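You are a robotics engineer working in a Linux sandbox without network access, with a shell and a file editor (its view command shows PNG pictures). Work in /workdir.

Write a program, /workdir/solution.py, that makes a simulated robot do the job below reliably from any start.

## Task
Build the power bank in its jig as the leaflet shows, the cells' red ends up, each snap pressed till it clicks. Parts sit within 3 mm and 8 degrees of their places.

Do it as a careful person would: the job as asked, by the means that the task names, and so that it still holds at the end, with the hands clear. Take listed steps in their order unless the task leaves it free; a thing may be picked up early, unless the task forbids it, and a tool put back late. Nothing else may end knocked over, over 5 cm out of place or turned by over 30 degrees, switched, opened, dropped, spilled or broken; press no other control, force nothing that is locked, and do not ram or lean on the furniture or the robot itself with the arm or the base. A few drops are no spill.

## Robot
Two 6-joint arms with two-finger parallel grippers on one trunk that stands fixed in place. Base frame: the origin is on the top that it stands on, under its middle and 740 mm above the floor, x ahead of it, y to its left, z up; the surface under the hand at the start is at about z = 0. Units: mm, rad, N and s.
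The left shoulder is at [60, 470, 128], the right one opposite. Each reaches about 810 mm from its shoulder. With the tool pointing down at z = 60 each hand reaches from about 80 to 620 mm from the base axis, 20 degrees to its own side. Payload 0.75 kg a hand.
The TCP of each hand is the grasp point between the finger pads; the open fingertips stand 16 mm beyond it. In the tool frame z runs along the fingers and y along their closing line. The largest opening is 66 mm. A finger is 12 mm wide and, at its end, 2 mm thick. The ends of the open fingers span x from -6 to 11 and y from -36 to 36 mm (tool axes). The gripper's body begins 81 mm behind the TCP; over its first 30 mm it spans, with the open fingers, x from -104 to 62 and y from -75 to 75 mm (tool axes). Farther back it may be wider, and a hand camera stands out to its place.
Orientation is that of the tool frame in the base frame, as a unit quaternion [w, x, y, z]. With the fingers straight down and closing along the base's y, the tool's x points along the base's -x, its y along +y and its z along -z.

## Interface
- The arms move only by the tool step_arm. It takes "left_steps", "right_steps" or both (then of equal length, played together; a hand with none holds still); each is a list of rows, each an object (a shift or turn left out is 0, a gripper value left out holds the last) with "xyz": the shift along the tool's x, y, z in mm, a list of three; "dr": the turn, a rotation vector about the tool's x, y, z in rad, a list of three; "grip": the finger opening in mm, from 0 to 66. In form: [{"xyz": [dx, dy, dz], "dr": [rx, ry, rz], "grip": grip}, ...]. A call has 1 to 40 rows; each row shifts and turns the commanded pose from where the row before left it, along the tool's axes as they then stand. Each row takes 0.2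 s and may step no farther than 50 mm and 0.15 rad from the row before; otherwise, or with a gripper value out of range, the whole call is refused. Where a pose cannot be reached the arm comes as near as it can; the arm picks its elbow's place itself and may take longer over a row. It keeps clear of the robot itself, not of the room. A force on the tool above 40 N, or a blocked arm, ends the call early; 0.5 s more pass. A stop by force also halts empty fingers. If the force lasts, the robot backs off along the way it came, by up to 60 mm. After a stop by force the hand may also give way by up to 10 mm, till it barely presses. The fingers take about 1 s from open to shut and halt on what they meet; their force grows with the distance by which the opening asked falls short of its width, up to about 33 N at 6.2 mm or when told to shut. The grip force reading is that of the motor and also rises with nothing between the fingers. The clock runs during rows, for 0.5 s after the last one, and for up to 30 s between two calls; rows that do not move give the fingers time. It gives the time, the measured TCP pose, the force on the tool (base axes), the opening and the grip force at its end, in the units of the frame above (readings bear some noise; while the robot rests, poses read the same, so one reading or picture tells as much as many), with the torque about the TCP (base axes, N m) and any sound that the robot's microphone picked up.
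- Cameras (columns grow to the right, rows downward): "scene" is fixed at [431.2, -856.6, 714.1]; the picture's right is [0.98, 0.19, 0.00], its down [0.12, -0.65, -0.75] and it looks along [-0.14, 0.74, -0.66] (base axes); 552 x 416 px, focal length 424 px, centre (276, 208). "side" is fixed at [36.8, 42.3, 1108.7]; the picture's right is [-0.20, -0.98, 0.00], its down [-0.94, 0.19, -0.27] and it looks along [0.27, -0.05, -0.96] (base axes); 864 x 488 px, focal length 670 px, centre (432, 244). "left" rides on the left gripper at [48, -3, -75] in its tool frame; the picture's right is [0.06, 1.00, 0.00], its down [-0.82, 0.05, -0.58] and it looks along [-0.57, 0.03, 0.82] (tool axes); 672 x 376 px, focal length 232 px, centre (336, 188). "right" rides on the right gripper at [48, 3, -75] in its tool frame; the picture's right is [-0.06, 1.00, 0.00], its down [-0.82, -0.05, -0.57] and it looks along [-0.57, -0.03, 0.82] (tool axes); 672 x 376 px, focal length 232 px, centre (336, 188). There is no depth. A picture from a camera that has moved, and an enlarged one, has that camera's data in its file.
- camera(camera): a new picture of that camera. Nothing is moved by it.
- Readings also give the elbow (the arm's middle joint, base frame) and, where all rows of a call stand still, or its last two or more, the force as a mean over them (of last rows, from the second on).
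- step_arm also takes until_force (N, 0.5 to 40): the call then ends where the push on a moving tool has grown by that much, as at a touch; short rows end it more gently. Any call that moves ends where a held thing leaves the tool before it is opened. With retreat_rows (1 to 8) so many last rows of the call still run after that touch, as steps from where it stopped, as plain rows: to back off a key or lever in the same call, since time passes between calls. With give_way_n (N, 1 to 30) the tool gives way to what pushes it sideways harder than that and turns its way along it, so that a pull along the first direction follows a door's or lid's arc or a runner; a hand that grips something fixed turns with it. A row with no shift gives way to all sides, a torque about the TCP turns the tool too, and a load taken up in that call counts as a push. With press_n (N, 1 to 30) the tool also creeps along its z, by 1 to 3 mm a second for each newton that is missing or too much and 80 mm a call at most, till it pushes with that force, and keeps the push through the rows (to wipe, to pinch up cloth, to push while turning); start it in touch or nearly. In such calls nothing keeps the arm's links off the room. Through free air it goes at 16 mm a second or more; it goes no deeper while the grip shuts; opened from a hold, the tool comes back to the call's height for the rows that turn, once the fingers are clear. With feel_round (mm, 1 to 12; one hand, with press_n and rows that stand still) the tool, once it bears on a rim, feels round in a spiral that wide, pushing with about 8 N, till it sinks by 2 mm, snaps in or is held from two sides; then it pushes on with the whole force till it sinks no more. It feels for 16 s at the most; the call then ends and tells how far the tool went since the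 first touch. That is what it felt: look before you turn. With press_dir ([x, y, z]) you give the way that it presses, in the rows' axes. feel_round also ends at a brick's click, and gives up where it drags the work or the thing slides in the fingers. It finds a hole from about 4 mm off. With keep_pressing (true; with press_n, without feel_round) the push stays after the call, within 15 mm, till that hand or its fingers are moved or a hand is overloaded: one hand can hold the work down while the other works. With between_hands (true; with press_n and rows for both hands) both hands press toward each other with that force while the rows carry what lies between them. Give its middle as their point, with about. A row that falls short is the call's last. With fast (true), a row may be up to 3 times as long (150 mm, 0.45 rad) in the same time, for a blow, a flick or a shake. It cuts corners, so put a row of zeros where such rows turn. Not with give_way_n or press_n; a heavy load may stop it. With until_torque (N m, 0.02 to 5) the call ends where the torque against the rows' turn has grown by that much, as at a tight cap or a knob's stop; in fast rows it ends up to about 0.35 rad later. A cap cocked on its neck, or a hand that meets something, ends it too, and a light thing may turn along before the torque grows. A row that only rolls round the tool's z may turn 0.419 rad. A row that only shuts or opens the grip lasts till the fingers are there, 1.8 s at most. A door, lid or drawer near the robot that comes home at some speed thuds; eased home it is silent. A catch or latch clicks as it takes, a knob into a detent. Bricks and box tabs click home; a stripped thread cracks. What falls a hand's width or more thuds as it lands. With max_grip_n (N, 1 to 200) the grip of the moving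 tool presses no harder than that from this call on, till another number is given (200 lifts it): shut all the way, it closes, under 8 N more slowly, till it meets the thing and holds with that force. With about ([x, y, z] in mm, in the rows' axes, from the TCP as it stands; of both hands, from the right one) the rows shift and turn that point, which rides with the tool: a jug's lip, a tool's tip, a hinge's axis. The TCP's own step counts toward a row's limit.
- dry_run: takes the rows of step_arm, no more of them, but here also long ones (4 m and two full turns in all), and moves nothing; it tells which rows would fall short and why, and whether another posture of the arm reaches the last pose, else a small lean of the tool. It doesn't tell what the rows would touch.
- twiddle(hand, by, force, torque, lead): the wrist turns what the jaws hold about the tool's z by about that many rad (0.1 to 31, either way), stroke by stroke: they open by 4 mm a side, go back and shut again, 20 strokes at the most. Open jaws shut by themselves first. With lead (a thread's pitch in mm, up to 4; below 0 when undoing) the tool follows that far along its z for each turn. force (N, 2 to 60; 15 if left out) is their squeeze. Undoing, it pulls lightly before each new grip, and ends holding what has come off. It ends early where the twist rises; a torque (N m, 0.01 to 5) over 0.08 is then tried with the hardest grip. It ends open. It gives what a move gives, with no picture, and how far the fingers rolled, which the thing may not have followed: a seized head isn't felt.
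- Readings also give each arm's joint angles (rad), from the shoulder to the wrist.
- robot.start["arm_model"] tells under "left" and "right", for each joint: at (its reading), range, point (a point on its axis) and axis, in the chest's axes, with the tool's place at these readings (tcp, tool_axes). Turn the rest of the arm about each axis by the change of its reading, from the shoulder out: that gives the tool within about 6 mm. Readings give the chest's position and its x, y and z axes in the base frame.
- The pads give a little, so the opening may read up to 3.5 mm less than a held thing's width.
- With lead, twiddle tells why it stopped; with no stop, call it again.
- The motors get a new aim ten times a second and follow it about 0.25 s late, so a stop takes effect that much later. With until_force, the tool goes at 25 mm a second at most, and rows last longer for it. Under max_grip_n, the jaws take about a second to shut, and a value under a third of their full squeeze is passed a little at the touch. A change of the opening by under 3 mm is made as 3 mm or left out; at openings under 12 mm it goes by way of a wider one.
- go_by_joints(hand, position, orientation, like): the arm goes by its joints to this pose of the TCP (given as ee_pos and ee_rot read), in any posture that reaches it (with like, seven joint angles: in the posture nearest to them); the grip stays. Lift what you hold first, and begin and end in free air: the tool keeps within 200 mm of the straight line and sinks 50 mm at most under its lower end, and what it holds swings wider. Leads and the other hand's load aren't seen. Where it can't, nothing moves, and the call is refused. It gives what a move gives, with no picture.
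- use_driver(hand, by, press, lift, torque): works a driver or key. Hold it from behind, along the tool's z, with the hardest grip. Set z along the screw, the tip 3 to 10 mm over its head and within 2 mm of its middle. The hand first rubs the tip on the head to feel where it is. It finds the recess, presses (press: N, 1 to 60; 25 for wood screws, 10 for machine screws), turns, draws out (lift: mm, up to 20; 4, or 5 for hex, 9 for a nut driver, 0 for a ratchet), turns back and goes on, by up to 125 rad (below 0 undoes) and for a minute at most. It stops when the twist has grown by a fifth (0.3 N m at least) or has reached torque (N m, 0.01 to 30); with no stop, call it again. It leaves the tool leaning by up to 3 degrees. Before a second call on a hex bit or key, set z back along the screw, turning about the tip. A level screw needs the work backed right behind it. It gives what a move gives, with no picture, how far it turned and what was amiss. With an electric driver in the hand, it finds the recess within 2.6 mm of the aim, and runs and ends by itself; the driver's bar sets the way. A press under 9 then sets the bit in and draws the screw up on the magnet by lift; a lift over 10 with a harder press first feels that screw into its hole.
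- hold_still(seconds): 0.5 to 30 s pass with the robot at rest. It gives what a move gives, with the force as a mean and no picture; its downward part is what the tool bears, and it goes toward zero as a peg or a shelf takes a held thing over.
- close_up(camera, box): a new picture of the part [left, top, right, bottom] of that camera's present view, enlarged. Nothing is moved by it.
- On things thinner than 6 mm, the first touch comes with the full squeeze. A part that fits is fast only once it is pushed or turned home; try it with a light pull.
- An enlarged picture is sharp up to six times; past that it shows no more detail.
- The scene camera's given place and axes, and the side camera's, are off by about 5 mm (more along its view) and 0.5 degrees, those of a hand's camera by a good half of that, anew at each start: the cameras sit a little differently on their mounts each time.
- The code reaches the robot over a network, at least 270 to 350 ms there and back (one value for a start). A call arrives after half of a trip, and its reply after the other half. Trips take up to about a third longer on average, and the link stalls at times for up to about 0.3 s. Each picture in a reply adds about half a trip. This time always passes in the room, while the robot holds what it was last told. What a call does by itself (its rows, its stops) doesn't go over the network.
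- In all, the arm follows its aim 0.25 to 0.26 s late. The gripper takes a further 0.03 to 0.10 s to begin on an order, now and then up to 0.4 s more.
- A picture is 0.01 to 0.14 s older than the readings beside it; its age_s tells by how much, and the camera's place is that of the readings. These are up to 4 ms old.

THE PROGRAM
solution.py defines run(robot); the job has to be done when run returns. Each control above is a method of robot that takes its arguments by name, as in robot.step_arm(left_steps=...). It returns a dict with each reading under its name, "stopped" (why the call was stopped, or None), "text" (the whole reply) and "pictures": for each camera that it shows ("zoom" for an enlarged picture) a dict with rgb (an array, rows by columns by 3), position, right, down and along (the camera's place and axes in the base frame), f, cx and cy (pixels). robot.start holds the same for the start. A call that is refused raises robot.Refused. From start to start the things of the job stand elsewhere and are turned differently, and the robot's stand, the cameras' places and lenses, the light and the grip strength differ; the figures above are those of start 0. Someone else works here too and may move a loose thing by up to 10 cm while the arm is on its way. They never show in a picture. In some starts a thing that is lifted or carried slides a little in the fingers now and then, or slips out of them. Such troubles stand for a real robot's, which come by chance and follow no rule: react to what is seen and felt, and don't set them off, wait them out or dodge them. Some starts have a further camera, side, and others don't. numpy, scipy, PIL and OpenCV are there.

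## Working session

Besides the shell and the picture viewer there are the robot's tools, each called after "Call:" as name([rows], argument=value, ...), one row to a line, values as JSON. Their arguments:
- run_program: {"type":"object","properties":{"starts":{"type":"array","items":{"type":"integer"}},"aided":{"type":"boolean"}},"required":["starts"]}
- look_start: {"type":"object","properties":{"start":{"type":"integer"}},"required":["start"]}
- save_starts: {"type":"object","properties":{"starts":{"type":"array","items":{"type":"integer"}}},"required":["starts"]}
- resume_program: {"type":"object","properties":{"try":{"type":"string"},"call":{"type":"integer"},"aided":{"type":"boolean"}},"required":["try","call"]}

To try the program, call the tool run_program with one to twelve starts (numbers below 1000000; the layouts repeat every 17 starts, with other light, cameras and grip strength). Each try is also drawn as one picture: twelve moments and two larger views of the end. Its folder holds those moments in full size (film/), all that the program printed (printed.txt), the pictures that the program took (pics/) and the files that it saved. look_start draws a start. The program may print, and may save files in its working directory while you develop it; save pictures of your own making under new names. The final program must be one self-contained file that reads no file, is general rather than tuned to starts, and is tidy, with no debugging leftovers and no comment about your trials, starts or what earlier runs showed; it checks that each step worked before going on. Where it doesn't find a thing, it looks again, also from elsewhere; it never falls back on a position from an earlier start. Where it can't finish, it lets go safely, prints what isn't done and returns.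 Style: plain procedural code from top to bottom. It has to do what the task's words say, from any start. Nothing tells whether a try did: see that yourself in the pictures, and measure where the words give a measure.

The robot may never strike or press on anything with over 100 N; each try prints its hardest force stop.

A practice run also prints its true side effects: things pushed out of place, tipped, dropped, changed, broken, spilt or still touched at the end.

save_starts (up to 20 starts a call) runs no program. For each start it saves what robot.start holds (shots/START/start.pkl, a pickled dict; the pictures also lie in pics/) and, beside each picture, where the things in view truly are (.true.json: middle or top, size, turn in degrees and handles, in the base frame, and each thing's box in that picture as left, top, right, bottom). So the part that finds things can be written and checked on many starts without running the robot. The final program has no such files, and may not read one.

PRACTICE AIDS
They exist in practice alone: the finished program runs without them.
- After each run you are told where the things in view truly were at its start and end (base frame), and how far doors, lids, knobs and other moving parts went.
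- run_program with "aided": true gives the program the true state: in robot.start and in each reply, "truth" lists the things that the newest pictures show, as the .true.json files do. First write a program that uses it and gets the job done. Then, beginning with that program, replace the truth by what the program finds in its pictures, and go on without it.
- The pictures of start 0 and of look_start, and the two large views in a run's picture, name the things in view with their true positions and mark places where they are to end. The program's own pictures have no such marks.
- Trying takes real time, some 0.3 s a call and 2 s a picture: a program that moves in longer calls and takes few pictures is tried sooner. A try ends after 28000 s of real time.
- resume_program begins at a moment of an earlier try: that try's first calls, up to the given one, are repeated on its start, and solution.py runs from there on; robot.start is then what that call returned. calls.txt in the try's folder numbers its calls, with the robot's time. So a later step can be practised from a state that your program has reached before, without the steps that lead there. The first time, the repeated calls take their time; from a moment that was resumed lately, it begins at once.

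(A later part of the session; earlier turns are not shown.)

```bash
cd /workdir && cat src/30*.py src/40*.py src/50*.py src/52*.py
```

```text
# ---------------------------------------------------------------- fitting shapes to the edges in pictures

def make_view(picture, pose, gain):
    return Record(rgb=cv2.transform(picture["rgb"], np.diag(gain)), pose=pose, f=picture["f"],
                  centre=np.array([picture["cx"], picture["cy"]]), fingers=[])


def project(view, points):
    local = apply(inverse(view.pose), points)
    return local[..., :2] / np.maximum(local[..., 2:], 1.0) * view.f + view.centre


def rays_of(view, pixels):
    return unit(np.c_[(pixels - view.centre) / view.f, np.ones(len(pixels))]) @ view.pose[:3, :3].T


def at_height(view, pixels, z):
    rays = rays_of(view, np.atleast_2d(pixels))
    return view.pose[:3, 3] + rays * ((z - view.pose[2, 3]) / np.minimum(rays[:, 2:], -0.05))


def in_picture(view, pixels, margin=3):
    return ((pixels > margin) & (pixels < np.array(view.rgb.shape[1::-1]) - margin)).all(-1)


def pixel_size(view, item):
    return max(apply(inverse(view.pose), middle_of(item))[2], 30.0) / view.f


def cutout(view, item, margin, finest):
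    """The part of a picture round a thing, with pixels not much finer than asked for (both in mm)."""
    size, pixels = pixel_size(view, item), project(view, corners_of(item))
    bounds, shrink = np.array(view.rgb.shape[1::-1]), max(1, int(finest / size))
    pad = 1.4 * margin / size + 12 * shrink
    low = np.clip(pixels.min(0) - pad, 0, bounds - 8 * shrink).astype(int)
    count = np.maximum((np.minimum(pixels.max(0) + pad, bounds) - low) // shrink, 8).astype(int)
    rgb = view.rgb[low[1]:low[1] + count[1] * shrink, low[0]:low[0] + count[0] * shrink]
    return Record(rgb=cv2.resize(rgb, count.tolist(), interpolation=cv2.INTER_AREA).astype(np.float32), pose=view.pose,
                  f=view.f / shrink, centre=(view.centre - low) / shrink, fingers=view.fingers, slopes={})


def read(image, pixels):
    grid = (pixels - 0.5).astype(np.float32)
    return cv2.remap(image, grid[..., 0], grid[..., 1], cv2.INTER_LINEAR, borderMode=cv2.BORDER_CONSTANT)


def slopes(view, blur):
    """Colour steps along columns and rows, relative to the brightness there."""
    blur = 0.8 * 1.5 ** max(0, round(math.log(blur / 0.8, 1.5)))
    if blur not in view.slopes:
        smooth = cv2.GaussianBlur(view.rgb, (0, 0), blur)
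        level = cv2.GaussianBlur(view.rgb.mean(2), (0, 0), 2 * blur + 2)[..., None] + 25
        gain = 2.5 * math.hypot(blur, 0.9) / 8 / level
        view.slopes[blur] = [cv2.Sobel(smooth, -1, dx, 1 - dx) * gain for dx in (1, 0)]
    return view.slopes[blur]


def expected_edges(view, item, others, most=700):
    """The edge samples of a thing that should show in a picture, with the colour step across each."""
    samples = item.shape.samples
    eye = view.pose[:3, 3]
    to_eye = apply(inverse(item.pose), eye) - samples[:, :3]
    first, second = (samples[:, 6:9] * to_eye).sum(1) > 0, (samples[:, 9:] * to_eye).sum(1) > 0
    sharp = (samples[:, 6:9] * samples[:, 9:]).sum(1) < 0.75
    samples = samples[(first != second) | (first & second & sharp)]
    samples = samples[in_picture(view, project(view, apply(item.pose, samples[:, :3])))]
    samples = samples[np.linspace(0, len(samples) - 1, min(most, len(samples))).astype(int)]
    if len(samples) < 8:
        return None
    points = apply(item.pose, samples[:, :3])
    pixels = project(view, points)
    along = project(view, points + samples[:, 3:6] @ item.pose[:3, :3].T) - pixels
    across = unit(along[:, ::-1] * [1, -1])
    depth = norm(points - eye, axis=1)
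    sides = np.vstack([pixels + 1.3 * across, pixels - 1.3 * across])
    distance, colour, owner = cast(eye, rays_of(view, sides), [item] + list(others) + view.fingers)
    distance, colour, owner = distance.reshape(2, -1), colour.reshape(2, -1, 3), owner.reshape(2, -1)
    step = (colour[0] - colour[1]) / (colour.mean((0, 2))[:, None] + 25)
    shows = (distance.min(0) > depth * (1 - 5 / view.f) - 0.5) & (norm(step, axis=1) > 0.25) & (owner == 0).any(0)
    if shows.sum() < 8:
        return None
    return Record(points=samples[shows, :3], across=across[shows], hue=unit(step[shows]),
                  weight=np.minimum(norm(along[shows], axis=1) / 4, 1) * np.minimum(norm(step[shows], axis=1), 1))


def edge_strength(view, edges, pixels, blur):
    """How well the picture shows each edge (rows) at the given pixels (columns), from 0 to 1."""
    by_column, by_row = (read(image, pixels) for image in slopes(view, blur))
    step = by_column * edges.across[:, None, :1] + by_row * edges.across[:, None, 1:]
    fitting = np.einsum("nkc,nc->nk", step, edges.hue.astype(np.float32))
    fitting = np.maximum(1.6 * fitting - 0.6 * norm(step, axis=2), 0)
    return fitting / (fitting + 0.25)


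def coarse_search(views, item, others, reach, yaws, step):
    """Slides and turns a thing over the table; gives the pose in which its edges show best."""
    ticks = np.arange(-math.ceil(reach / step), math.ceil(reach / step) + 1) * step
    shifts = np.array([(x, y, 0) for x in ticks for y in ticks if math.hypot(x, y) <= reach + step / 2])
    views = [cutout(view, item, reach + item.shape.radius * max(np.abs(yaws)), 0.6 * step) for view in views]
    best = (0.0, item.pose)
    for yaw in yaws:
        pose, scores, total = turned(item, yaw).pose, np.zeros(len(shifts)), 3.0
        for view in views:
            edges = expected_edges(view, thing(item.shape, pose), others, most=260 if len(views) == 1 else 130)
            if edges is not None:
                pixels = project(view, apply(pose, edges.points)[:, None] + shifts)
                scores += edges.weight @ edge_strength(view, edges, pixels, 0.7 * step / pixel_size(view, item))
                total += edges.weight.sum()
        if scores.max() / total > best[0]:
            best = (scores.max() / total, nudge(pose, np.r_[shifts[scores.argmax()], 0, 0, 0]))
    return best[1]


def match_edges(view, edges, pose, reach):
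    """For each edge sample: how far across it the picture's edge lies (pixels), and how clear that is."""
    offsets = np.linspace(-reach, reach, 2 * min(math.ceil(reach), 12) + 1)
    pixels = project(view, apply(pose, edges.points))
    strength = edge_strength(view, edges, pixels[:, None] + edges.across[:, None] * offsets[:, None], reach / 8)
    peaks = np.zeros_like(strength)
    inner = strength[:, 1:-1]
    peaks[:, 1:-1] = inner * (inner >= strength[:, :-2]) * (inner > strength[:, 2:])
    best = np.clip((peaks * (1 - 0.5 * (offsets / reach) ** 2)).argmax(1), 1, len(offsets) - 2)
    rows = np.arange(len(best))
    before, at, after = (strength[rows, best + k] for k in (-1, 0, 1))
    between = np.clip((after - before) / (2 * (2 * at - before - after) + 1e-6), -0.5, 0.5)
    return offsets[best] + between * (offsets[1] - offsets[0]), peaks[rows, best]


def edge_jacobian(view, edges, pose):
    points = apply(pose, edges.points)
    local = apply(inverse(view.pose), points)
    pull = np.c_[edges.across, -(edges.across * local[:, :2]).sum(1) / local[:, 2]] * view.f / local[:, 2:]
    pull = pull @ view.pose[:3, :3].T
    return np.c_[pull, np.cross(points - pose[:3, 3], pull)]


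def fit(views, item, others, prior, reach=3.0, mean=None):
    """Refines the pose of a thing; gives the pose, the share of its edges that agree, and the covariance.

    prior holds standard deviations (or a covariance) about mean; reach is how far off the edges may be, in mm.
    """
    pose, views = item.pose, [cutout(view, item, 2 * reach, reach / 7) for view in views]
    mean = pose if mean is None else mean
    stiffness = np.diag(1 / prior ** 2) if prior.ndim == 1 else np.linalg.inv(prior)
    normal, agree, total = stiffness, 0.0, 0.0
    for stage, share in enumerate((1, 0.8, 0.55, 0.35, 0.2, 0, 0)):
        if stage in (0, 3, 5):
            expected = [expected_edges(view, thing(item.shape, pose), others) for view in views]
        found = []
        for view, edges in zip(views, expected):
            if edges is not None:
                size = pixel_size(view, item)
                span = max(share * reach / size, 0.6 / size, 2.5)
                offset, clear = match_edges(view, edges, pose, span)
                found.append((edge_jacobian(view, edges, pose), offset, clear, edges.weight, np.full(len(clear), span)))
        if not found:
            return Record(pose=item.pose, quality=0.0, support=0.0, covariance=np.linalg.inv(stiffness))
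        jacobian, offset, clear, weight, span = (np.concatenate(column) for column in zip(*found))
        change, away = np.zeros(6), difference(pose, mean)
        for width in (0.6, 0.4, 0.3, 0.25):
            miss = (offset - jacobian @ change) / (width * span)
            trust = weight * clear * (clear > 0.12) / (1 + miss ** 2) ** 2 / (0.35 * span) ** 2
            normal = jacobian.T @ (jacobian * trust[:, None]) + stiffness
            change = np.linalg.solve(normal, jacobian.T @ (trust * offset) - stiffness @ away)
        pose = nudge(pose, change)
        agree = weight @ ((clear > 0.2) & (abs(offset - jacobian @ change) < 0.6 * span))
        total = weight.sum()
    return Record(pose=pose, quality=agree / (total + 1), support=agree, covariance=np.linalg.inv(normal))


# ---------------------------------------------------------------- the arms
# The joints are read with a fixed error each (offsets) and stop short of their command by their friction (lag).

JOINTS = [0, 1, 3, 4, 5, 6]
USUAL_LAG = {1: np.array([2, 6, 1, 1.5, 4, 2.5]) / 1000, -1: np.array([-2.8, 0, -13, -1.5, -3, -2]) / 1000}
SHOULDER_LAG_PER_MM = {1: -0.019e-3, -1: -0.092e-3}
SHAKE = np.array([8, 0, 0, 0, 14, 0]) / 1000
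STIFFNESS = np.array([43, 265, 227, 10.4, 37, 10.4]) * 1000  # N mm for each rad between command and joint


def read_pose(reply, name):
    w, x, y, z = reply[name + "_ee_rot"]
    return frame(reply[name + "_ee_pos"], Rotation.from_quat([x, y, z, w]).as_matrix())


def squared_up(columns):
    return Rotation.from_matrix(np.array(columns, float).T).as_matrix()


def camera_pose(picture):
    return frame(picture["position"], squared_up([picture["right"], picture["down"], picture["along"]]))


def make_arm(robot, name):
    model, picture = robot.start["arm_model"][name], robot.start["pictures"][name]
    chest = np.array(robot.start["chest position"])
    arm = Record(robot=robot, name=name, zero=np.array(model["at"])[JOINTS], limits=np.array(model["range"])[JOINTS],
                 axes=unit(np.array(model["axis"])[JOINTS]), points=np.array(model["point"])[JOINTS] + chest,
                 tool=frame(chest + model["tcp"], squared_up(model["tool_axes"])),
                 errors=np.zeros(11), offsets=np.zeros(6), flange=np.eye(4), lens=picture, gain=colour_gain(picture),
                 held=None, in_hand=None, command=None, sides=np.zeros(6),
                 lag={side: lag.copy() for side, lag in USUAL_LAG.items()})
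    arm.joints = arm.zero.copy()
    arm.told_mount = inverse(read_pose(robot.start, name)) @ camera_pose(picture)
    arm.mount = arm.told_mount.copy()
    take_readings(arm, robot.start)
    arm.rest = joints_for(arm, frame(arm.points[1] + (200, 0, 120), DOWN))
    return arm


def chain(arm, joints):
    """The tool's pose, and the axis and a point of each joint."""
    motion, axes, points = np.eye(4), np.empty((6, 3)), np.empty((6, 3))
    for k in range(6):
        axes[k], points[k] = motion[:3, :3] @ arm.axes[k], apply(motion, arm.points[k])
        rotation = turn(arm.axes[k] * (joints[k] - arm.zero[k]))
        motion = motion @ frame(arm.points[k] - rotation @ arm.points[k], rotation)
    return motion @ arm.tool, axes, points


def jacobian_of(pose, axes, points):
    return np.vstack([np.cross(axes, pose[:3, 3] - points).T, axes.T])


def solve_joints(arm, pose, near):
    """The joint angles for a pose, found from those nearby; None if there are none."""
    joints = np.array(near, float)
    for _ in range(30):
        now, axes, points = chain(arm, joints)
        step = np.linalg.solve(jacobian_of(now, axes, points) + 1e-9 * np.eye(6), difference(pose, now))
        joints += step * min(1, 0.5 / (abs(step).max() + 1e-12))
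        if abs(step).max() < 1e-4:
            return joints
    return None


def tool_at(arm, joints):
    """Where the tool truly is when the joints read like this."""
    return chain(arm, joints + arm.offsets)[0] @ arm.flange


def tool_of(arm):
    return tool_at(arm, arm.joints)


def joints_for(arm, pose, near=None):
    """The readings that put the tool truly at a pose; None if they lie at the edge of the arm's range or beyond."""
    pose = pose @ inverse(arm.flange)
    if near is None:
        wrist = apply(pose, -200 * Z) - arm.points[1]
        if norm(wrist) > 600:
            return None
        joints = solve_joints(arm, pose, [math.atan2(wrist[1], wrist[0]) * arm.axes[0, 2], 0.2, 1.3, 0, 1.5, 0])
        if joints is not None:
            joints[5] = (joints[5] - arm.offsets[5] + math.pi) % (2 * math.pi) - math.pi + arm.offsets[5]
    else:
        joints = solve_joints(arm, pose, near + arm.offsets)
    if joints is None:
        return None
    joints -= arm.offsets
    inside = (joints > arm.limits[:, 0] + 0.06).all() and (joints < arm.limits[:, 1] - 0.06).all()
    return joints if inside and joints[2] > 0.3 and joints[4] > 0.25 else None


def take_readings(arm, reply):
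    angles = np.array(reply[arm.name + "_joint angles"])[JOINTS]
    joints = solve_joints(arm, read_pose(reply, arm.name), angles)
    arm.joints = angles if joints is None else joints
    arm.opening = reply[arm.name + "_opening"]
    arm.reply = reply


def rows_between(start, goal):
    shift, rotation = goal[:3, 3] - start[:3, 3], turn_vector(start[:3, :3].T @ goal[:3, :3])
    count = max(1, math.ceil(norm(shift) / 48), math.ceil(norm(rotation) / 0.145))
    return [{"xyz": (shift @ start[:3, :3] @ turn(rotation * k / count) / count).tolist(), "dr": (rotation / count).tolist()}
            for k in range(count)]


def play(arm, rows, **options):
    """Sends rows to the arm; False if the arm did not run them as told."""
    for first in range(0, len(rows), 40):
        reply = arm.robot.step_arm(**{arm.name + "_steps": rows[first:first + 40]}, **options)
        take_readings(arm, reply)
        if reply["stopped"] or "out of reach" in reply["text"]:
            arm.command = None
            return False
    return True


def regain_command(arm):
    """Gives the arm an absolute aim, so that later rows start from a known command."""
    pose = chain(arm, arm.joints)[0]
    x, y, z, w = Rotation.from_matrix(pose[:3, :3]).as_quat()
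    like = np.insert(arm.joints, 2, 0.0).tolist()
    take_readings(arm, arm.robot.go_by_joints(hand=arm.name, position=pose[:3, 3].tolist(), orientation=[w, x, y, z], like=like))
    arm.command, arm.sides = pose, np.zeros(6)


def lag_of(arm, joints, sides):
    """How far the command lies from each joint while it moves to the given side."""
    lag = np.where(sides > 0, arm.lag[1], arm.lag[-1])
    lever = norm((chain(arm, joints)[0][:3, 3] - arm.points[1])[:2])
    lag[1] += SHOULDER_LAG_PER_MM[1 if sides[1] > 0 else -1] * lever
    return lag


def rows_for(arm, commands):
    rows = []
    for command in commands:
        goal = chain(arm, command)[0]
        rows += rows_between(arm.command, goal)
        arm.command = goal
    return rows


def follow(arm, path, grip=None, free=True, **options):
    """Runs through a list of joint readings, commanding each joint ahead of its aim by its lag."""
    commands, aims, sides = [command_of(arm)], arm.joints.copy(), np.zeros(6)
    for joints in path:
        moving = abs(joints - aims) > 7e-4
        sides = np.where(moving, np.sign(joints - aims), sides)
        lag, slack = lag_of(arm, joints, sides), commands[-1] - aims
        if (abs(lag - slack) * moving).max() > 0.008 and norm(joints - aims) < 0.08:
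            commands.append(np.where(moving, aims + 0.85 * lag + 0.15 * slack, commands[-1]))
        commands.append(np.where(moving, joints + lag, commands[-1]))
        travel, aims = joints - arm.joints, np.where(moving, joints, aims)
    rows = rows_for(arm, commands[1:])
    if grip is not None:
        rows[0]["grip"] = grip
    arm.sides = np.where(sides == 0, arm.sides, sides)
    if not play(arm, rows + [{}], **options):
        return False
    for k in range(6):
        if free and 0.005 < travel[k] * sides[k] < 0.25:
            arm.lag[sides[k]][k] += 0.25 * np.clip(aims[k] - arm.joints[k], -0.01, 0.01)
    return True


def straight_path(arm, start, goal, near, stride):
    """Joint readings along a straight line of the tool; None if it leaves the arm's range."""
    change = difference(goal, start)
    count = max(1, math.ceil(norm(change[:3]) / stride), math.ceil(norm(change[3:]) / 0.12))
    path = []
    for k in range(1, count + 1):
        near = joints_for(arm, nudge(start, change * k / count), near)
        if near is None:
            return None
        path.append(near)
    return path


def joint_path(arm, start, goal):
    """Joint readings along an even swing of all joints."""
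    poses = [tool_at(arm, start + (goal - start) * share) for share in np.linspace(0, 1, 7)]
    steps = np.array([difference(b, a) for a, b in zip(poses, poses[1:])])
    count = math.floor(6 * max(norm(steps[:, :3], axis=1).max() / 40, norm(steps[:, 3:], axis=1).max() / 0.135))
    shares = np.cumsum([0.4] + [1] * count + [0.5, 0.2])
    return [start + (goal - start) * share / shares[-1] for share in shares]


def levers_of(arm, point):
    """How far a point of the tool moves for each rad of each joint."""
    tool, axes, points = chain(arm, arm.joints + arm.offsets)
    return np.cross(axes, apply(tool, point) - points)


def miss_of(arm, tool, point):
    return apply(tool_of(arm), point) - apply(tool, point)


def command_of(arm):
    if arm.command is None:
        regain_command(arm)
    return solve_joints(arm, arm.command, arm.joints)


def send(arm, commands):
    if not play(arm, rows_for(arm, commands) + [{}]):
        raise Setback("the %s arm was stopped" % arm.name)


def move_to(arm, tool, grip=None, stride=16, free=True):
    """Moves the tool in a straight line."""
    path = straight_path(arm, tool_of(arm), tool, arm.joints, stride)
    if path is None:
        raise Setback("the %s arm does not reach there" % arm.name)
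    if not follow(arm, path, grip, free):
        raise Setback("the %s arm was stopped" % arm.name)


def trim(arm, tool, point, sideways, upward):
    """Brings a point of the tool within so many mm of its aim, shaking the base and the wrist loose from their friction."""
    play_of = (lag_of(arm, arm.joints, np.ones(6)) - lag_of(arm, arm.joints, -np.ones(6))) / 2
    command = command_of(arm) - arm.sides * play_of * [1, 0.8, 0.8, 1, 1, 1]
    for attempt in range(7):
        levers, change = levers_of(arm, point), np.zeros(6)
        change[[0, 1, 4]] = np.linalg.solve(levers[[0, 1, 4]].T, -miss_of(arm, tool, point))
        height = abs(change[1] * levers[1, 2])
        note("  trim", change[[0, 4, 1]] * norm(levers[[0, 4, 1]], axis=1))
        if norm(change[[0, 4]] @ levers[[0, 4]]) < sideways * (1 + attempt / 8) and height < upward * (1 + attempt / 8):
            break
        command = command + change * (0.8 if attempt else 1) * [1, height > upward, 1, 1, 1, 1]
        shakes = [command + SHAKE * share for share in (1, -0.8, 0.6, -0.45, 0.3, -0.15, 0)]
        if height > upward:
            for shake, lift in zip(shakes, (-play_of[1] - 0.014, -play_of[1] - 0.014, 0, 0.8 * play_of[1], 0.8 * play_of[1])):
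                shake[1] += lift
        send(arm, shakes)
        arm.sides = np.zeros(6)


def sink(arm, point, depth):
    """Lowers a point of the tool by the shoulder alone, which keeps it on a known arc."""
    command, arm.sides[1] = command_of(arm), 1
    start = arm.joints[1] + lag_of(arm, arm.joints, np.ones(6))[1]
    send(arm, [np.r_[command[0], start - share * depth / levers_of(arm, point)[1, 2], command[2:]]
               for share in np.linspace(0, 1, 2 + round(depth / 4))])


def over(arm, tool, point, height):
    """The pose from which the shoulder alone lowers the tool into the given one."""
    joints = joints_for(arm, tool, arm.joints)
    if joints is None:
        raise Setback("the %s arm does not reach there" % arm.name)
    return tool_at(arm, joints + np.eye(6)[1] * height / levers_of(arm, point)[1, 2])


def set_grip(arm, opening):
    play(arm, [{"grip": opening}, {}])


def bear(arm, unloaded, forces, point):
    """Leans on whatever a point of the tool touches with each force in turn, starting from an unloaded command."""
    return play(arm, rows_for(arm, [unloaded + levers_of(arm, point) @ force / STIFFNESS for force in forces]))

# ---------------------------------------------------------------- looking with the hand cameras

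CLEAR_SIGHT = turn(Y * -13 * DEG) @ Z  # in the tool's axes: from the camera past the fingers


def colour_gain(picture):
    """The factors that give the table its usual colour in the pictures of a camera."""
    pixels = picture["rgb"].reshape(-1, 3).astype(np.float32)
    red, green, blue = pixels.T
    table = (green > 1.08 * red) & (green > 1.03 * blue) & (green > 60)
    return np.float32(TABLE) / np.median(pixels[table if table.mean() > 0.03 else green > 60], axis=0)


def place_view(view):
    """Sets where a picture was taken from, by the present calibration of its arm."""
    arm = view.arm
    view.joints = solve_joints(arm, view.told @ inverse(arm.told_mount), view.joints)
    view.tool = tool_at(arm, view.joints)
    view.pose = view.tool @ arm.mount
    view.fingers = fingers(view.tool, view.opening)
    return view


def look(arm, points=None):
    """An enlarged picture from the hand's camera: of the given points, or of all that lies past the fingers."""
    size = np.array(arm.lens["rgb"].shape[1::-1])
    middle, half = size * [0.5, 0.29], size * 0.29
    if points is not None:
        whole = Record(pose=tool_of(arm) @ arm.mount, f=arm.lens["f"], centre=np.array([arm.lens["cx"], arm.lens["cy"]]))
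        pixels = np.clip(project(whole, points), 0, size)
        half = size / 2 * np.clip((np.ptp(pixels, axis=0) / size).max(), 0.2, 1)
        middle = np.clip((pixels.max(0) + pixels.min(0)) / 2, half, size - half)
    box = np.round(np.r_[middle - half, middle + half]).astype(int).tolist()
    picture = arm.robot.close_up(camera=arm.name, box=box)["pictures"]["zoom"]
    view = make_view(picture, None, arm.gain)
    view.arm, view.told, view.joints, view.opening = arm, camera_pose(picture), arm.joints, arm.opening
    view.read, view.jig = read_pose(arm.reply, arm.name), None
    return place_view(view)


def viewpoint(arm, target, distance, lean, swing=0.0, roll=0.0):
    """The tool's pose for looking at a point from the arm's own side, or from so far round it."""
    away = target - arm.points[1]
    rotation = turn(Z * (math.atan2(away[1], away[0]) + swing)) @ turn(Y * -lean) @ turn(Z * roll) @ turn(Y * 13 * DEG) @ DOWN
    return frame(target - rotation @ (CLEAR_SIGHT * distance + arm.mount[:3, 3]), rotation)

# ---------------------------------------------------------------- calibrating the arms against the jig

def fit_mount(arm, views):
    """Finds where the camera sits on the hand, from the fingertips in its pictures."""
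    misfits = [difference(inverse(view.read) @ view.told, arm.told_mount) for view in views]
    arm.mount = arm.told_mount = nudge(arm.told_mount, np.median(misfits, axis=0))
    wedges = shape(*[solid((np.array(WEDGE) + Y * views[0].opening / 2) * [1, side, 1], (30, 35, 30), 1.0) for side in SIDES])
    wedges.samples = wedges.samples[wedges.samples[:, 2] > -8]
    own = [Record(**{**vars(view), "pose": arm.mount, "fingers": []}) for view in views[:4]]
    pose = np.eye(4)
    for reach in (6.0, 2.0):
        result = fit(own, thing(wedges, pose), [], np.r_[4, 4, 4, 0.01 * DEG, 0.01 * DEG, 0.2 * DEG], reach, np.eye(4))
        pose = result.pose
    arm.mount = arm.first_mount = inverse(pose) @ arm.mount
    for view in views:
        place_view(view)


def fit_jig(view, pose, reach):
    """Fits the jig in one picture, without relying on how the camera is turned."""
    step = max(1.0, reach / 10)
    pose = coarse_search([view], thing(JIG, pose), [], reach, np.array([0] if reach < 10 else [-6, -3, 0, 3, 6]) * DEG, step)
    for span in (3 * step, 2.0):
        result = fit([view], thing(JIG, pose), [], spread(20, 20, 5, 5), span)
        pose = result.pose
    result.view = view
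    result.score = result.quality * min(result.support / 150, 1) * math.sqrt(colour_match(view, thing(JIG, pose), []))
    return result


def note_jig(scene, result):
    """Notes in a picture where the jig lies in the camera's axes."""
    view = result.view
    lever = np.eye(6)
    lever[:3, 3:] = np.cross(np.eye(3), result.pose[:3, 3] - view.pose[:3, 3]).T
    noise = 4 * result.covariance + lever @ np.diag(spread(0.3, 0.3, 0.1, 0.1) ** 2) @ lever.T
    view.jig, view.trust = inverse(view.pose) @ result.pose, np.linalg.inv(np.linalg.cholesky(noise))
    scene.sights.append(Record(arm=view.arm, joints=view.joints, jig=view.jig, trust=view.trust))


def adjust(scene):
    """Solves for the errors of the joints and of the mounts that make all pictures of the jig agree."""
    arms, seen, jig = scene.arms, scene.sights, scene.jig.pose
    doubt = np.r_[[2.5 * DEG] * 6, 0.6, 0.6, 0.6, [0.35 * DEG] * 2]

    def settle(values):
        for arm, own in zip(arms, values[3:].reshape(len(arms), -1)):
            arm.errors, arm.offsets, arm.flange = own, own[:6], frame(own[6:9])
            arm.mount = frame(TIP, turn(np.r_[own[9:], 0])) @ frame(-TIP) @ arm.first_mount
        return flat(values[0], values[1], 0, values[2])

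    def misses(values):
        pose = settle(values)
        return np.concatenate([view.trust @ difference(tool_at(view.arm, view.joints) @ view.arm.mount @ view.jig, pose)
                               for view in seen] + [arm.errors / doubt for arm in arms])

    first = np.concatenate([[jig[0, 3], jig[1, 3], yaw_of(jig)]] + [arm.errors for arm in arms])
    scale = np.r_[5, 5, 0.02, np.tile(doubt, len(arms))]
    scene.jig.pose = settle(least_squares(misses, first, loss="soft_l1", f_scale=2.0, x_scale=scale, xtol=1e-4, ftol=1e-3).x)


def spot_jig(views):
    """The best fit of the jig in pictures from an arm that is not calibrated yet."""
    results = []
    for view in views:
        plan, low = colour_plan([view], SOOT, 14)
        for pose in patches(plan, 1, low, np.array([0, 0, 95, 54]), np.array([0, 0, 135, 90]), np.arange(-180, 0, 8) * DEG, 3):
            results.append(fit_jig(view, pose, 20))
    return sorted(results, key=lambda result: -result.score)
```

```bash
cd /workdir && cat src/55*.py src/58*.py src/60*.py
```

```text
# ---------------------------------------------------------------- finding things by their colour and outline

GRID = 2.5  # mm for each pixel of a plan of the table


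def colour_gap(rgb, colour):
    ratio = np.log((rgb + 20) / (colour + 20))
    level = ratio.mean(-1)
    return ((ratio - level[..., None]) ** 2).sum(-1) + 0.08 * level ** 2


def colour_plan(views, colour, height, ignored=()):
    """A plan of how much the pictures show a colour at a height, with the place of the plan's first pixel."""
    outlines = [at_height(view, np.array(view.rgb.shape[1::-1]) * [(0, 0), (1, 0), (1, 1), (0, 1)], height) for view in views]
    low = np.maximum(np.vstack(outlines).min(0)[:2], (-250, -720))
    size = np.maximum((np.minimum(np.vstack(outlines).max(0)[:2], (850, 720)) - low) / GRID, 8).astype(int)
    total, seen = np.zeros(size[::-1], np.float32), np.zeros(size[::-1], np.float32)
    colour = np.float32(colour)
    tolerance = 0.4 * max(colour_gap(np.float32(TABLE), colour), colour_gap(np.float32(TABLE), np.float32(STEEL)))
    for view, outline in zip(views, outlines):
        small = cv2.resize(view.rgb, None, fx=0.5, fy=0.5, interpolation=cv2.INTER_AREA).astype(np.float32)
        alike = np.exp(-colour_gap(small, colour) / tolerance).astype(np.float32)
        clear = np.ones_like(alike)
        for points in [apply(item.pose, piece.points) for item in view.fingers + list(ignored) for piece in item.shape.solids]:
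            if apply(inverse(view.pose), points)[:, 2].min() > 5:
                cv2.fillConvexPoly(clear, cv2.convexHull(np.round(project(view, points) / 2).astype(np.int32)), 0)
        warp = cv2.getPerspectiveTransform(np.float32(project(view, outline) / 2 - 0.5), np.float32((outline[:, :2] - low) / GRID))
        clear = cv2.erode(clear, np.ones((5, 5)))
        total += cv2.warpPerspective(alike * clear, warp, tuple(size.tolist()))
        seen += cv2.warpPerspective(clear, warp, tuple(size.tolist()))
    return total / np.maximum(seen, 1), low


def table_outline(views):
    """The convex outline of the table top, as far as the pictures show it."""
    plan, low = colour_plan(views, TABLE, 0)
    rows, columns = np.nonzero(cv2.erode(np.uint8(plan > 0.45), np.ones((7, 7))))
    return low + GRID * cv2.convexHull(np.c_[columns, rows].astype(np.int32))[:, 0]


def open_ground(size, low, scene):
    """A plan that is 1 where a loose thing may lie."""
    plan = np.zeros(size, np.float32)
    outlines = [(scene.table, 1)]
    outlines += [(corners_of(item)[:, :2], 0) for item in scene.loose]
    for item in scene.fixtures:
        for piece in item.shape.solids:
            points = apply(item.pose, piece.points)
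            if item.shape is LEAFLET:
                points = np.vstack([points, points + 400 * item.pose[:3, 1]])
            if item.shape not in (TRAY, RACK) and points[:, 2].max() > 9:
                outlines.append((points[:, :2], 0))
    for points, value in outlines:
        cv2.fillConvexPoly(plan, cv2.convexHull(np.round((points - low) / GRID).astype(np.int32)), value)
    return plan


def patch_kernel(inner, outer, yaw):
    """Gives the mean over a turned rectangle, less that over its surround; both are (x, y, length, width)."""
    count = math.ceil((norm(outer[:2]) + norm(outer[2:]) / 2) / GRID)
    x, y = np.meshgrid(*[np.arange(-count, count + 1) * GRID] * 2)
    along, across = x * math.cos(yaw) + y * math.sin(yaw), y * math.cos(yaw) - x * math.sin(yaw)
    inside, within = ((abs(along - r[0]) <= r[2] / 2) & (abs(across - r[1]) <= r[3] / 2) for r in (inner, outer))
    return np.float32(inside / inside.sum() - 0.7 * (within & ~inside) / (within & ~inside).sum())


def patches(plan, free, low, inner, outer, yaws, most):
    """The places and turns at which a rectangle stands out of a plan, the clearest first."""
    scores = np.array([cv2.filter2D(plan, -1, patch_kernel(inner, outer, yaw), borderType=cv2.BORDER_CONSTANT) for yaw in yaws])
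    best, found = scores.max(0) * free, []
    while len(found) < most and best.max() > 0.04:
        row, column = np.unravel_index(best.argmax(), best.shape)
        found.append(flat(*(low + GRID * np.array([column, row])), 0, yaws[scores[:, row, column].argmax()]))
        cv2.circle(best, (int(column), int(row)), int(max(0.8 * min(inner[2:]), 16) / GRID), 0, -1)
    return found


def hunches(views, model, rest, scene, most):
    """Poses in which the colours suggest that a thing lies."""
    length, width, height = np.ptp(apply(rest, model.corners), axis=0)
    middle = apply(rest, model.middle)[2]
    marks = [(model.colour, middle + (0 if model is CELL else 0.35 * height), np.array([0, 0, length, width]))]
    yaws = [0.0] if abs(length - width) < 2 else np.arange(0, 180 if model.repeats > 1 else 360, 10) * DEG
    if model is CELL and height > 60:
        marks.append((WHITE, middle + height / 2, np.array([0, 0, 13, 13])))
    if model is EMITTER:
        marks.append(((232, 232, 165), middle + height / 2, np.array([0, 0, 10, 10])))
    if model is CIRCUIT:
        marks.append((PORT, middle + height / 2, np.array([-19, 0, 13, 25])))
    poses = []
    for colour, level, inner in marks:
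        plan, low = colour_plan(views, colour, level, [item for item in scene.fixtures if item.shape in (MAST, ARM_BASE)])
        free = open_ground(plan.shape, low, scene)
        poses.append(patches(plan * free, free, low, inner, inner + [0, 0, 20, 20], yaws, most))
    return [found[k] @ rest for k in range(most) for found in poses if k < len(found)]


def fixture_hunches(views, model, scene):
    length, width, height = model.high - model.low
    plan, low = colour_plan(views, CARD if model is CARTON else TABLE, height if model is not LEAFLET else 0)
    free = open_ground(plan.shape, low, scene)
    if model is CARTON:
        return patches(plan, cv2.dilate(free, np.ones((100, 100))), low, np.array([0, 0, length, width]),
                       np.array([0, 0, length + 40, width + 40]), np.arange(0, 180, 6) * DEG, 1)
    if model is LEAFLET:
        return patches(1 - plan, cv2.erode(free, np.ones((40, 40))), low, np.array([0, 55, length, 110]),
                       np.array([0, 35, length + 40, 150]), np.arange(-130, -49, 2) * DEG, 4)
    for item in scene.fixtures:
        cv2.fillConvexPoly(plan, cv2.convexHull(np.round((corners_of(item)[:, :2] - low) / GRID).astype(np.int32)), 1)
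    return patches((1 - plan) * free, free, low, np.array([0, 0, length, width]), np.array([0, 0, length + 30, width + 30]),
                   np.arange(-180, 0, 4) * DEG, 3)


def find_fixture(views, model, scene):
    """Finds one of the large things, which no single picture shows whole; None if it is not there."""
    yaws = [0, math.pi / 2] if model is CARTON else [0]
    best = None
    for item in [turned(thing(model, pose), yaw) for pose in fixture_hunches(views, model, scene) for yaw in yaws]:
        nearest = sorted(views, key=lambda view: -share_shown(view, item) / pixel_size(view, item))[:5]
        turns = np.array([-20, -13, -6, 0, 6, 13, 20] if model is CARTON else [-3, 0, 3]) * DEG
        item.pose = coarse_search(nearest, item, [], 80 if model in (CARTON, LEAFLET) else 35, turns, 7 if model in (CARTON, LEAFLET) else 5)
        for reach in (16, 8):
            result = fit(nearest, item, [], spread(25, 0.1, 0.01, 8), reach)
            item.pose = result.pose
        item.score = result.quality * min(result.support / 120, 1)
        if item.score > (best.score if best else 0.2):
            best = item
    return best


def share_shown(view, item):
    points = apply(item.pose, item.shape.samples[::max(1, len(item.shape.samples) // 30), :3])
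    pixels = project(view, points)
    shown = in_picture(view, pixels)
    if shown.any():
        shown &= cast(view.pose[:3, 3], rays_of(view, pixels), view.fingers)[2] < 0
    return shown.mean()


def colour_match(view, item, others):
    """How well the colours of a thing agree with a picture, from 0 to 1."""
    outline = project(view, corners_of(item))
    pixels = np.stack(np.meshgrid(*[np.linspace(a, b, 36) for a, b in zip(outline.min(0), outline.max(0))]), -1)
    seen, pixels = read(view.rgb, pixels).reshape(-1, 3).astype(float), pixels.reshape(-1, 2)
    _, colour, owner = cast(view.pose[:3, 3], rays_of(view, pixels), [item] + list(others) + view.fingers)
    own = (owner == 0) & in_picture(view, pixels)
    if own.sum() < 20:
        return 0.0
    glares = (0, 0.15, 0.35, 0.6) if item.shape in (CIRCUIT, EMITTER) else (0,)
    shades = (0.5, 1, 1.8) if item.shape is SLEEVE else (1,)
    gaps = [colour_gap(seen[own], shade * colour[own] * (1 - glare) + 235 * glare) for glare in glares for shade in shades]
    return np.exp(-np.min(gaps, axis=0) / 0.05).mean()


def neighbours(item, things, distance=110):
    return [other for other in things if other is not item
            and norm(middle_of(other) - middle_of(item)) < distance + item.shape.radius + other.shape.radius]


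def judge(view, item, others, reach, yaws, prior):
    """Searches one picture near a supposed pose; gives the fit with a score from 0 to 1."""
    step = max(1.0, 1.8 * pixel_size(view, item), reach / 12)
    pose = coarse_search([view], item, others, reach, yaws, step)
    result = fit([view], thing(item.shape, pose), others, prior, 2.5 * step, item.pose)
    result.score = result.quality * math.sqrt(colour_match(view, thing(item.shape, result.pose), others))
    return result


def examine(views, item, things, reach, yaws, lean=3.0):
    """Fits a thing near its supposed pose in the pictures that show it best; gives it with a score."""
    shares = [share_shown(view, item) for view in views]
    ranked = sorted(range(len(views)), key=lambda k: -shares[k] ** 2 / pixel_size(views[k], item))
    views = [views[k] for k in ranked[:4] if shares[k] >= max(0.3, max(shares) - 0.4)]
    others = neighbours(item, things)
    results = [judge(view, item, others, reach, yaws, spread(reach, 8, lean, 10)) for view in views]
    if not results:
        return Record(shape=item.shape, pose=item.pose, score=0.0)
    first = int(np.argmax([result.score for result in results]))
    best, scores = results[first], [results[first].score]
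    for view in views[:first] + views[first + 1:] if best.score > 0.25 else []:
        result = judge(view, thing(item.shape, best.pose), others, 8, [0], best.covariance + np.diag(spread(1.5, 1, 0.5, 0.5) ** 2))
        scores.append(result.score)
        if result.score > 0.7 * scores[0]:
            best = result
    return Record(shape=item.shape, pose=best.pose, score=(max(scores) + np.mean(scores)) / 2)


def sightings(views, model, rest, scene, most, wanted):
    """The things of one kind that the pictures show resting in a given way, the surest first."""
    upright = abs(rest[2, 2]) > 0.7
    quarters = range(2) if model is SLEEVE else [0] if model.repeats > 1 and upright else [0, 2]
    yaws = [0] if model.repeats == ROUND and upright else np.array([-18, -12, -6, 0, 6, 12, 18]) * DEG
    found = []
    for pose in hunches(views, model, rest, scene, most):
        item = thing(model, pose)
        sure = [other for other in found if other.score > (0.62 if model is DISPLAY else 0.48)]
        if len(sure) < wanted and all(norm(middle_of(item) - middle_of(other)) > 14 for other in sure):
            reach = 25 if model in (CELL, SLEEVE) else 15
            tries = [examine(views, turned(item, k * math.pi / 2), scene.fixtures + scene.loose, reach, yaws) for k in quarters]
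            best = max(tries, key=lambda s: s.score)
            found = sorted(found + [best], key=lambda s: -s.score)
            found = [a for k, a in enumerate(found) if all(norm(middle_of(a) - middle_of(b)) > 16 for b in found[:k])]
    return found

# ---------------------------------------------------------------- getting to know the table

NEEDED = {SLEEVE: 1, UPPER: 1, PLATE: 1, CELL: 8, LOWER: 1, CAP: 1, CIRCUIT: 1, DISPLAY: 1, EMITTER: 1, KNOB: 1}
SMALL = (DISPLAY, EMITTER, KNOB)
ON_SIDE = turn(X * math.pi / 2)


def swing_to(arm, joints):
    """A plain swing, for moves high above the table."""
    if not follow(arm, joint_path(arm, arm.joints, joints)) and not follow(arm, joint_path(arm, arm.joints, joints)):
        raise Setback("the %s arm was stopped" % arm.name)


def sweep(arm, move, turns):
    """Pictures of the table on a ring round the arm's base."""
    side, views = np.sign(arm.points[1, 1]), []
    for heading in turns:
        target = arm.points[1] * [1, 1, 0] + turn(Z * side * heading * DEG) @ X * 430
        move(arm, joints_for(arm, viewpoint(arm, target, 430, 12 * DEG, 0, side * 90 * DEG)))
        views.append(look(arm))
    move(arm, arm.rest)
    return views


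def calibrate(scene, arm):
    """Looks at the jig from several sides to learn the errors of an arm's readings."""
    views = []
    for distance, *angles in ((360, 20, 0, 0), (290, 30, 35, 0), (290, 30, -35, 0), (290, 22, 0, 90), (290, 12, 0, 165),
                              (290, 22, 0, -90), (420, 45, 0, 0)):
        joints = joints_for(arm, viewpoint(arm, scene.jig.pose[:3, 3], distance, *np.radians(angles)))
        if joints is None:
            continue
        swing_to(arm, joints)
        views.append(look(arm))
        result = fit_jig(views[-1], scene.jig.pose, 25)
        if result.score < 0.4:
            result = max([result] + spot_jig(views[-1:]), key=lambda found: found.score)
        if result.score > 0.33:
            note_jig(scene, result)
            adjust(scene)
    swing_to(arm, arm.rest)
    if sum(view.jig is not None for view in views) < 3:
        raise Setback("the %s hand's camera does not make out the jig" % arm.name)
    return views


def lettered_end_up(views, sleeve):
    """Turns the pose of a lying sleeve so that its z points to the end that the wider line of lettering is nearer to."""
    view = max(views, key=lambda view: share_shown(view, sleeve) ** 2 / pixel_size(view, sleeve))
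    pose = judge(view, sleeve, [], 6, [0], spread(4, 4, 1, 2)).pose
    face = 28.5 * np.sign(pose[2, 1])
    spots = np.array([[(side * x, face, z + rise) for side in SIDES for x in range(28, 35) for rise in (-2, 0, 2)] for z in (49, 35)])
    upper, lower = read(view.rgb, project(view, apply(pose, spots)))[..., 0].mean(1)
    return sleeve.pose if upper > lower else sleeve.pose @ frame(Z * 84, turn(Y * math.pi))


def missing(scene, model):
    return NEEDED[model] - sum(item.shape is model for item in scene.loose + scene.built)


def find_parts(scene, views, models):
    """Adds to the scene those parts of the given kinds that are missing from it and show in the pictures."""
    for model in models:
        for rotation in [ON_SIDE, np.eye(3)] if model is SLEEVE else [np.eye(3), ON_SIDE] if model is CELL else [np.eye(3)]:
            wanted = missing(scene, model)
            rest = raised(resting(model, rotation), 10 if model in SMALL + (PLATE,) else 0)
            for item in sightings(views, model, rest, scene, wanted + 5, wanted)[:wanted] if wanted > 0 else []:
                if item.score > 0.33:
                    if model is SLEEVE and rotation is ON_SIDE:
                        item.pose = lettered_end_up(views, item)
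                    scene.loose.append(item)


def look_over(scene, place, distance, swings):
    """Pictures of a place from the nearer arm, from several sides."""
    arm, views = min(scene.arms, key=lambda arm: norm(arm.points[1] - place)), []
    for swing in swings:
        reachable = (joints_for(arm, viewpoint(arm, place, distance, lean * DEG, swing * DEG)) for lean in (25, 12, 0, 38))
        joints = next((q for q in reachable if q is not None and headroom(arm, q, obstacles(scene)) > 20), None)
        if joints is not None:
            travel(scene, arm, joints)
            views.append(look(arm))
    return views


def survey(scene):
    """Calibrates the arms and finds the jig, the furniture and the parts."""
    swing_to(scene.arms[1], scene.arms[1].rest)
    views = []
    for arm in scene.arms:
        own = sweep(arm, swing_to, range(-100, 9, 18))
        fit_mount(arm, own)
        views += own
    found = spot_jig(views)
    if not found or found[0].score < 0.3:
        raise Setback("the jig is not to be seen")
    scene.jig.pose = flat(*found[0].pose[:2, 3], 0, yaw_of(found[0].pose))
    note_jig(scene, found[0])
    adjust(scene)
    for arm in scene.arms:
        views += calibrate(scene, arm)
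    views = [place_view(view) for view in views]
    scene.table = table_outline(views)
    for model in (LEAFLET, CARTON, RACK, TRAY):
        item = find_fixture(views, model, scene)
        scene.fixtures += [item] if item else []
        if item and model is TRAY:
            views += look_over(scene, item.pose[:3, 3], 270, (-25, 25))
    find_parts(scene, views, NEEDED)

# ---------------------------------------------------------------- keeping clear of things

def surface(points, spacing):
    """Points spread over the surface of the convex hull of the given ones."""
    points, found = np.asarray(points, float), []
    for a, b, c in points[ConvexHull(points).simplices]:
        count = math.ceil(2 * max(norm(b - a), norm(c - a), norm(c - b)) / spacing)
        found += [a + (b - a) * i / count + (c - a) * j / count for i in range(count + 1) for j in range(count + 1 - i)]
    found = np.array(found)
    return np.vstack([points, found[np.unique(np.floor(found / spacing), axis=0, return_index=True)[1]]])


def box_surface(low, high, spacing):
    return surface([(x, y, z) for x in (low[0], high[0]) for y in (low[1], high[1]) for z in (low[2], high[2])], spacing)


FINGER_POINTS = np.vstack([surface(WEDGE, 3)[surface(WEDGE, 3)[:, 2] > -4], surface(WEDGE, 9), surface(KNUCKLE, 12), surface(SLIDE, 14)])
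BODY_POINTS = np.vstack([box_surface((-32, -75, -104), (32, 75, -81), 16), box_surface((30, -24, -110), (70, 24, -62), 16),
                         box_surface((-112, -27, -170), (-45, 27, -92), 16), box_surface((-45, -45, -215), (45, 45, -104), 26)])
LINK_RADIUS = 48
TALLEST_LOOSE = 66


def clearance(points, things, most=30.0):
    """The least distance from the points to the things, if it is under the given one."""
    low, high = points.min(0), points.max(0)
    for item in things:
        corners = corners_of(item)
        if (corners.min(0) - high).max() > most or (low - corners.max(0)).max() > most:
            continue
        local = apply(inverse(item.pose), points)
        local = local[np.maximum(item.shape.low - local, local - item.shape.high).max(1) < most]
        for piece in item.shape.solids if len(local) else []:
            if np.ptp(piece.points[:, 2]) > 0.2:
                most = min(most, (local @ piece.planes[:, :3].T + piece.planes[:, 3]).max(1).min())
    return most


def hand_points(tool, opening):
    finger = FINGER_POINTS + Y * opening / 2
    return apply(tool, np.vstack([finger, finger * [1, -1, 1], BODY_POINTS]))


def link_clearance(arm, joints, things):
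    points = chain(arm, joints + arm.offsets)[2]
    forearm = np.linspace(points[2], points[4], 12)
    tall = [item for item in things if corners_of(item)[:, 2].max() > 100 and item.shape is not ARM_BASE]
    return min(clearance(forearm, tall, LINK_RADIUS + 30), forearm[:, 2].min() - TALLEST_LOOSE / 2) - LINK_RADIUS


def carried_points(arm, joints):
    """Points on the hand and on what it holds."""
    tool = tool_at(arm, joints)
    points = hand_points(tool, arm.opening)
    return points if arm.held is None else np.vstack([points, apply(tool @ arm.in_hand, outline_points(arm.held.shape))])


def outline_points(model):
    return model.samples[::max(1, len(model.samples) // 150), :3]


def obstacles(scene, but=None):
    held = [arm.held for arm in scene.arms]
    return [item for item in scene.fixtures + scene.built + scene.loose if item is not but and item not in held]


def headroom(arm, joints, things):
    """How far the arm and its load are from the things, and from any loose thing that may have been moved."""
    points = carried_points(arm, joints)
    return min(clearance(points, things), points[:, 2].min() - TALLEST_LOOSE, link_clearance(arm, joints, things))


def ascent(arm, joints, things):
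    """A way up into free air, straight as far as the arm's range lets it be."""
    path = [joints]
    while len(path) < 11 and headroom(arm, path[-1], things) < 24:
        higher = joints_for(arm, raised(tool_at(arm, path[-1]), 18), path[-1])
        path.append(path[-1] - np.eye(6)[1] * 0.035 if higher is None or higher[2] < 0.45 else higher)
    return path


def travel(scene, arm, goal):
    """Takes the arm to the given joint readings through free air."""
    for other in scene.arms:
        if other is not arm and abs(other.joints - other.rest).max() > 0.2 and goal is not arm.rest:
            travel(scene, other, other.rest)
    things = obstacles(scene)
    for _ in range(3):
        up, down = ascent(arm, arm.joints, things), ascent(arm, goal, things)[::-1]
        ends = np.array([up[-1], down[0]])
        drawn_in = np.c_[ends[:, 0], np.tile([-0.2, 1.5, 0, 1.5], (2, 1)), ends[:, 5]]
        enough = min(18, headroom(arm, ends[0], things) - 2, headroom(arm, ends[1], things) - 2)
        routes = []
        for stops in ([], [ends.mean(0) - np.eye(6)[1] * 0.12], list(ends - np.eye(6)[1] * 0.15), list(drawn_in)):
            stops = [ends[0]] + stops + [ends[1]]
            path = [joints for a, b in zip(stops, stops[1:]) for joints in joint_path(arm, a, b)]
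            routes.append((min(headroom(arm, joints, things) for joints in path), path))
            if routes[-1][0] >= enough:
                break
        room, path = max(routes, key=lambda route: route[0])
        if room < min(enough, 3):
            raise Setback("no clear way for the %s arm" % arm.name)
        if follow(arm, up[1:] + path + down[1:]):
            return
    raise Setback("the %s arm was stopped on its way" % arm.name)
```

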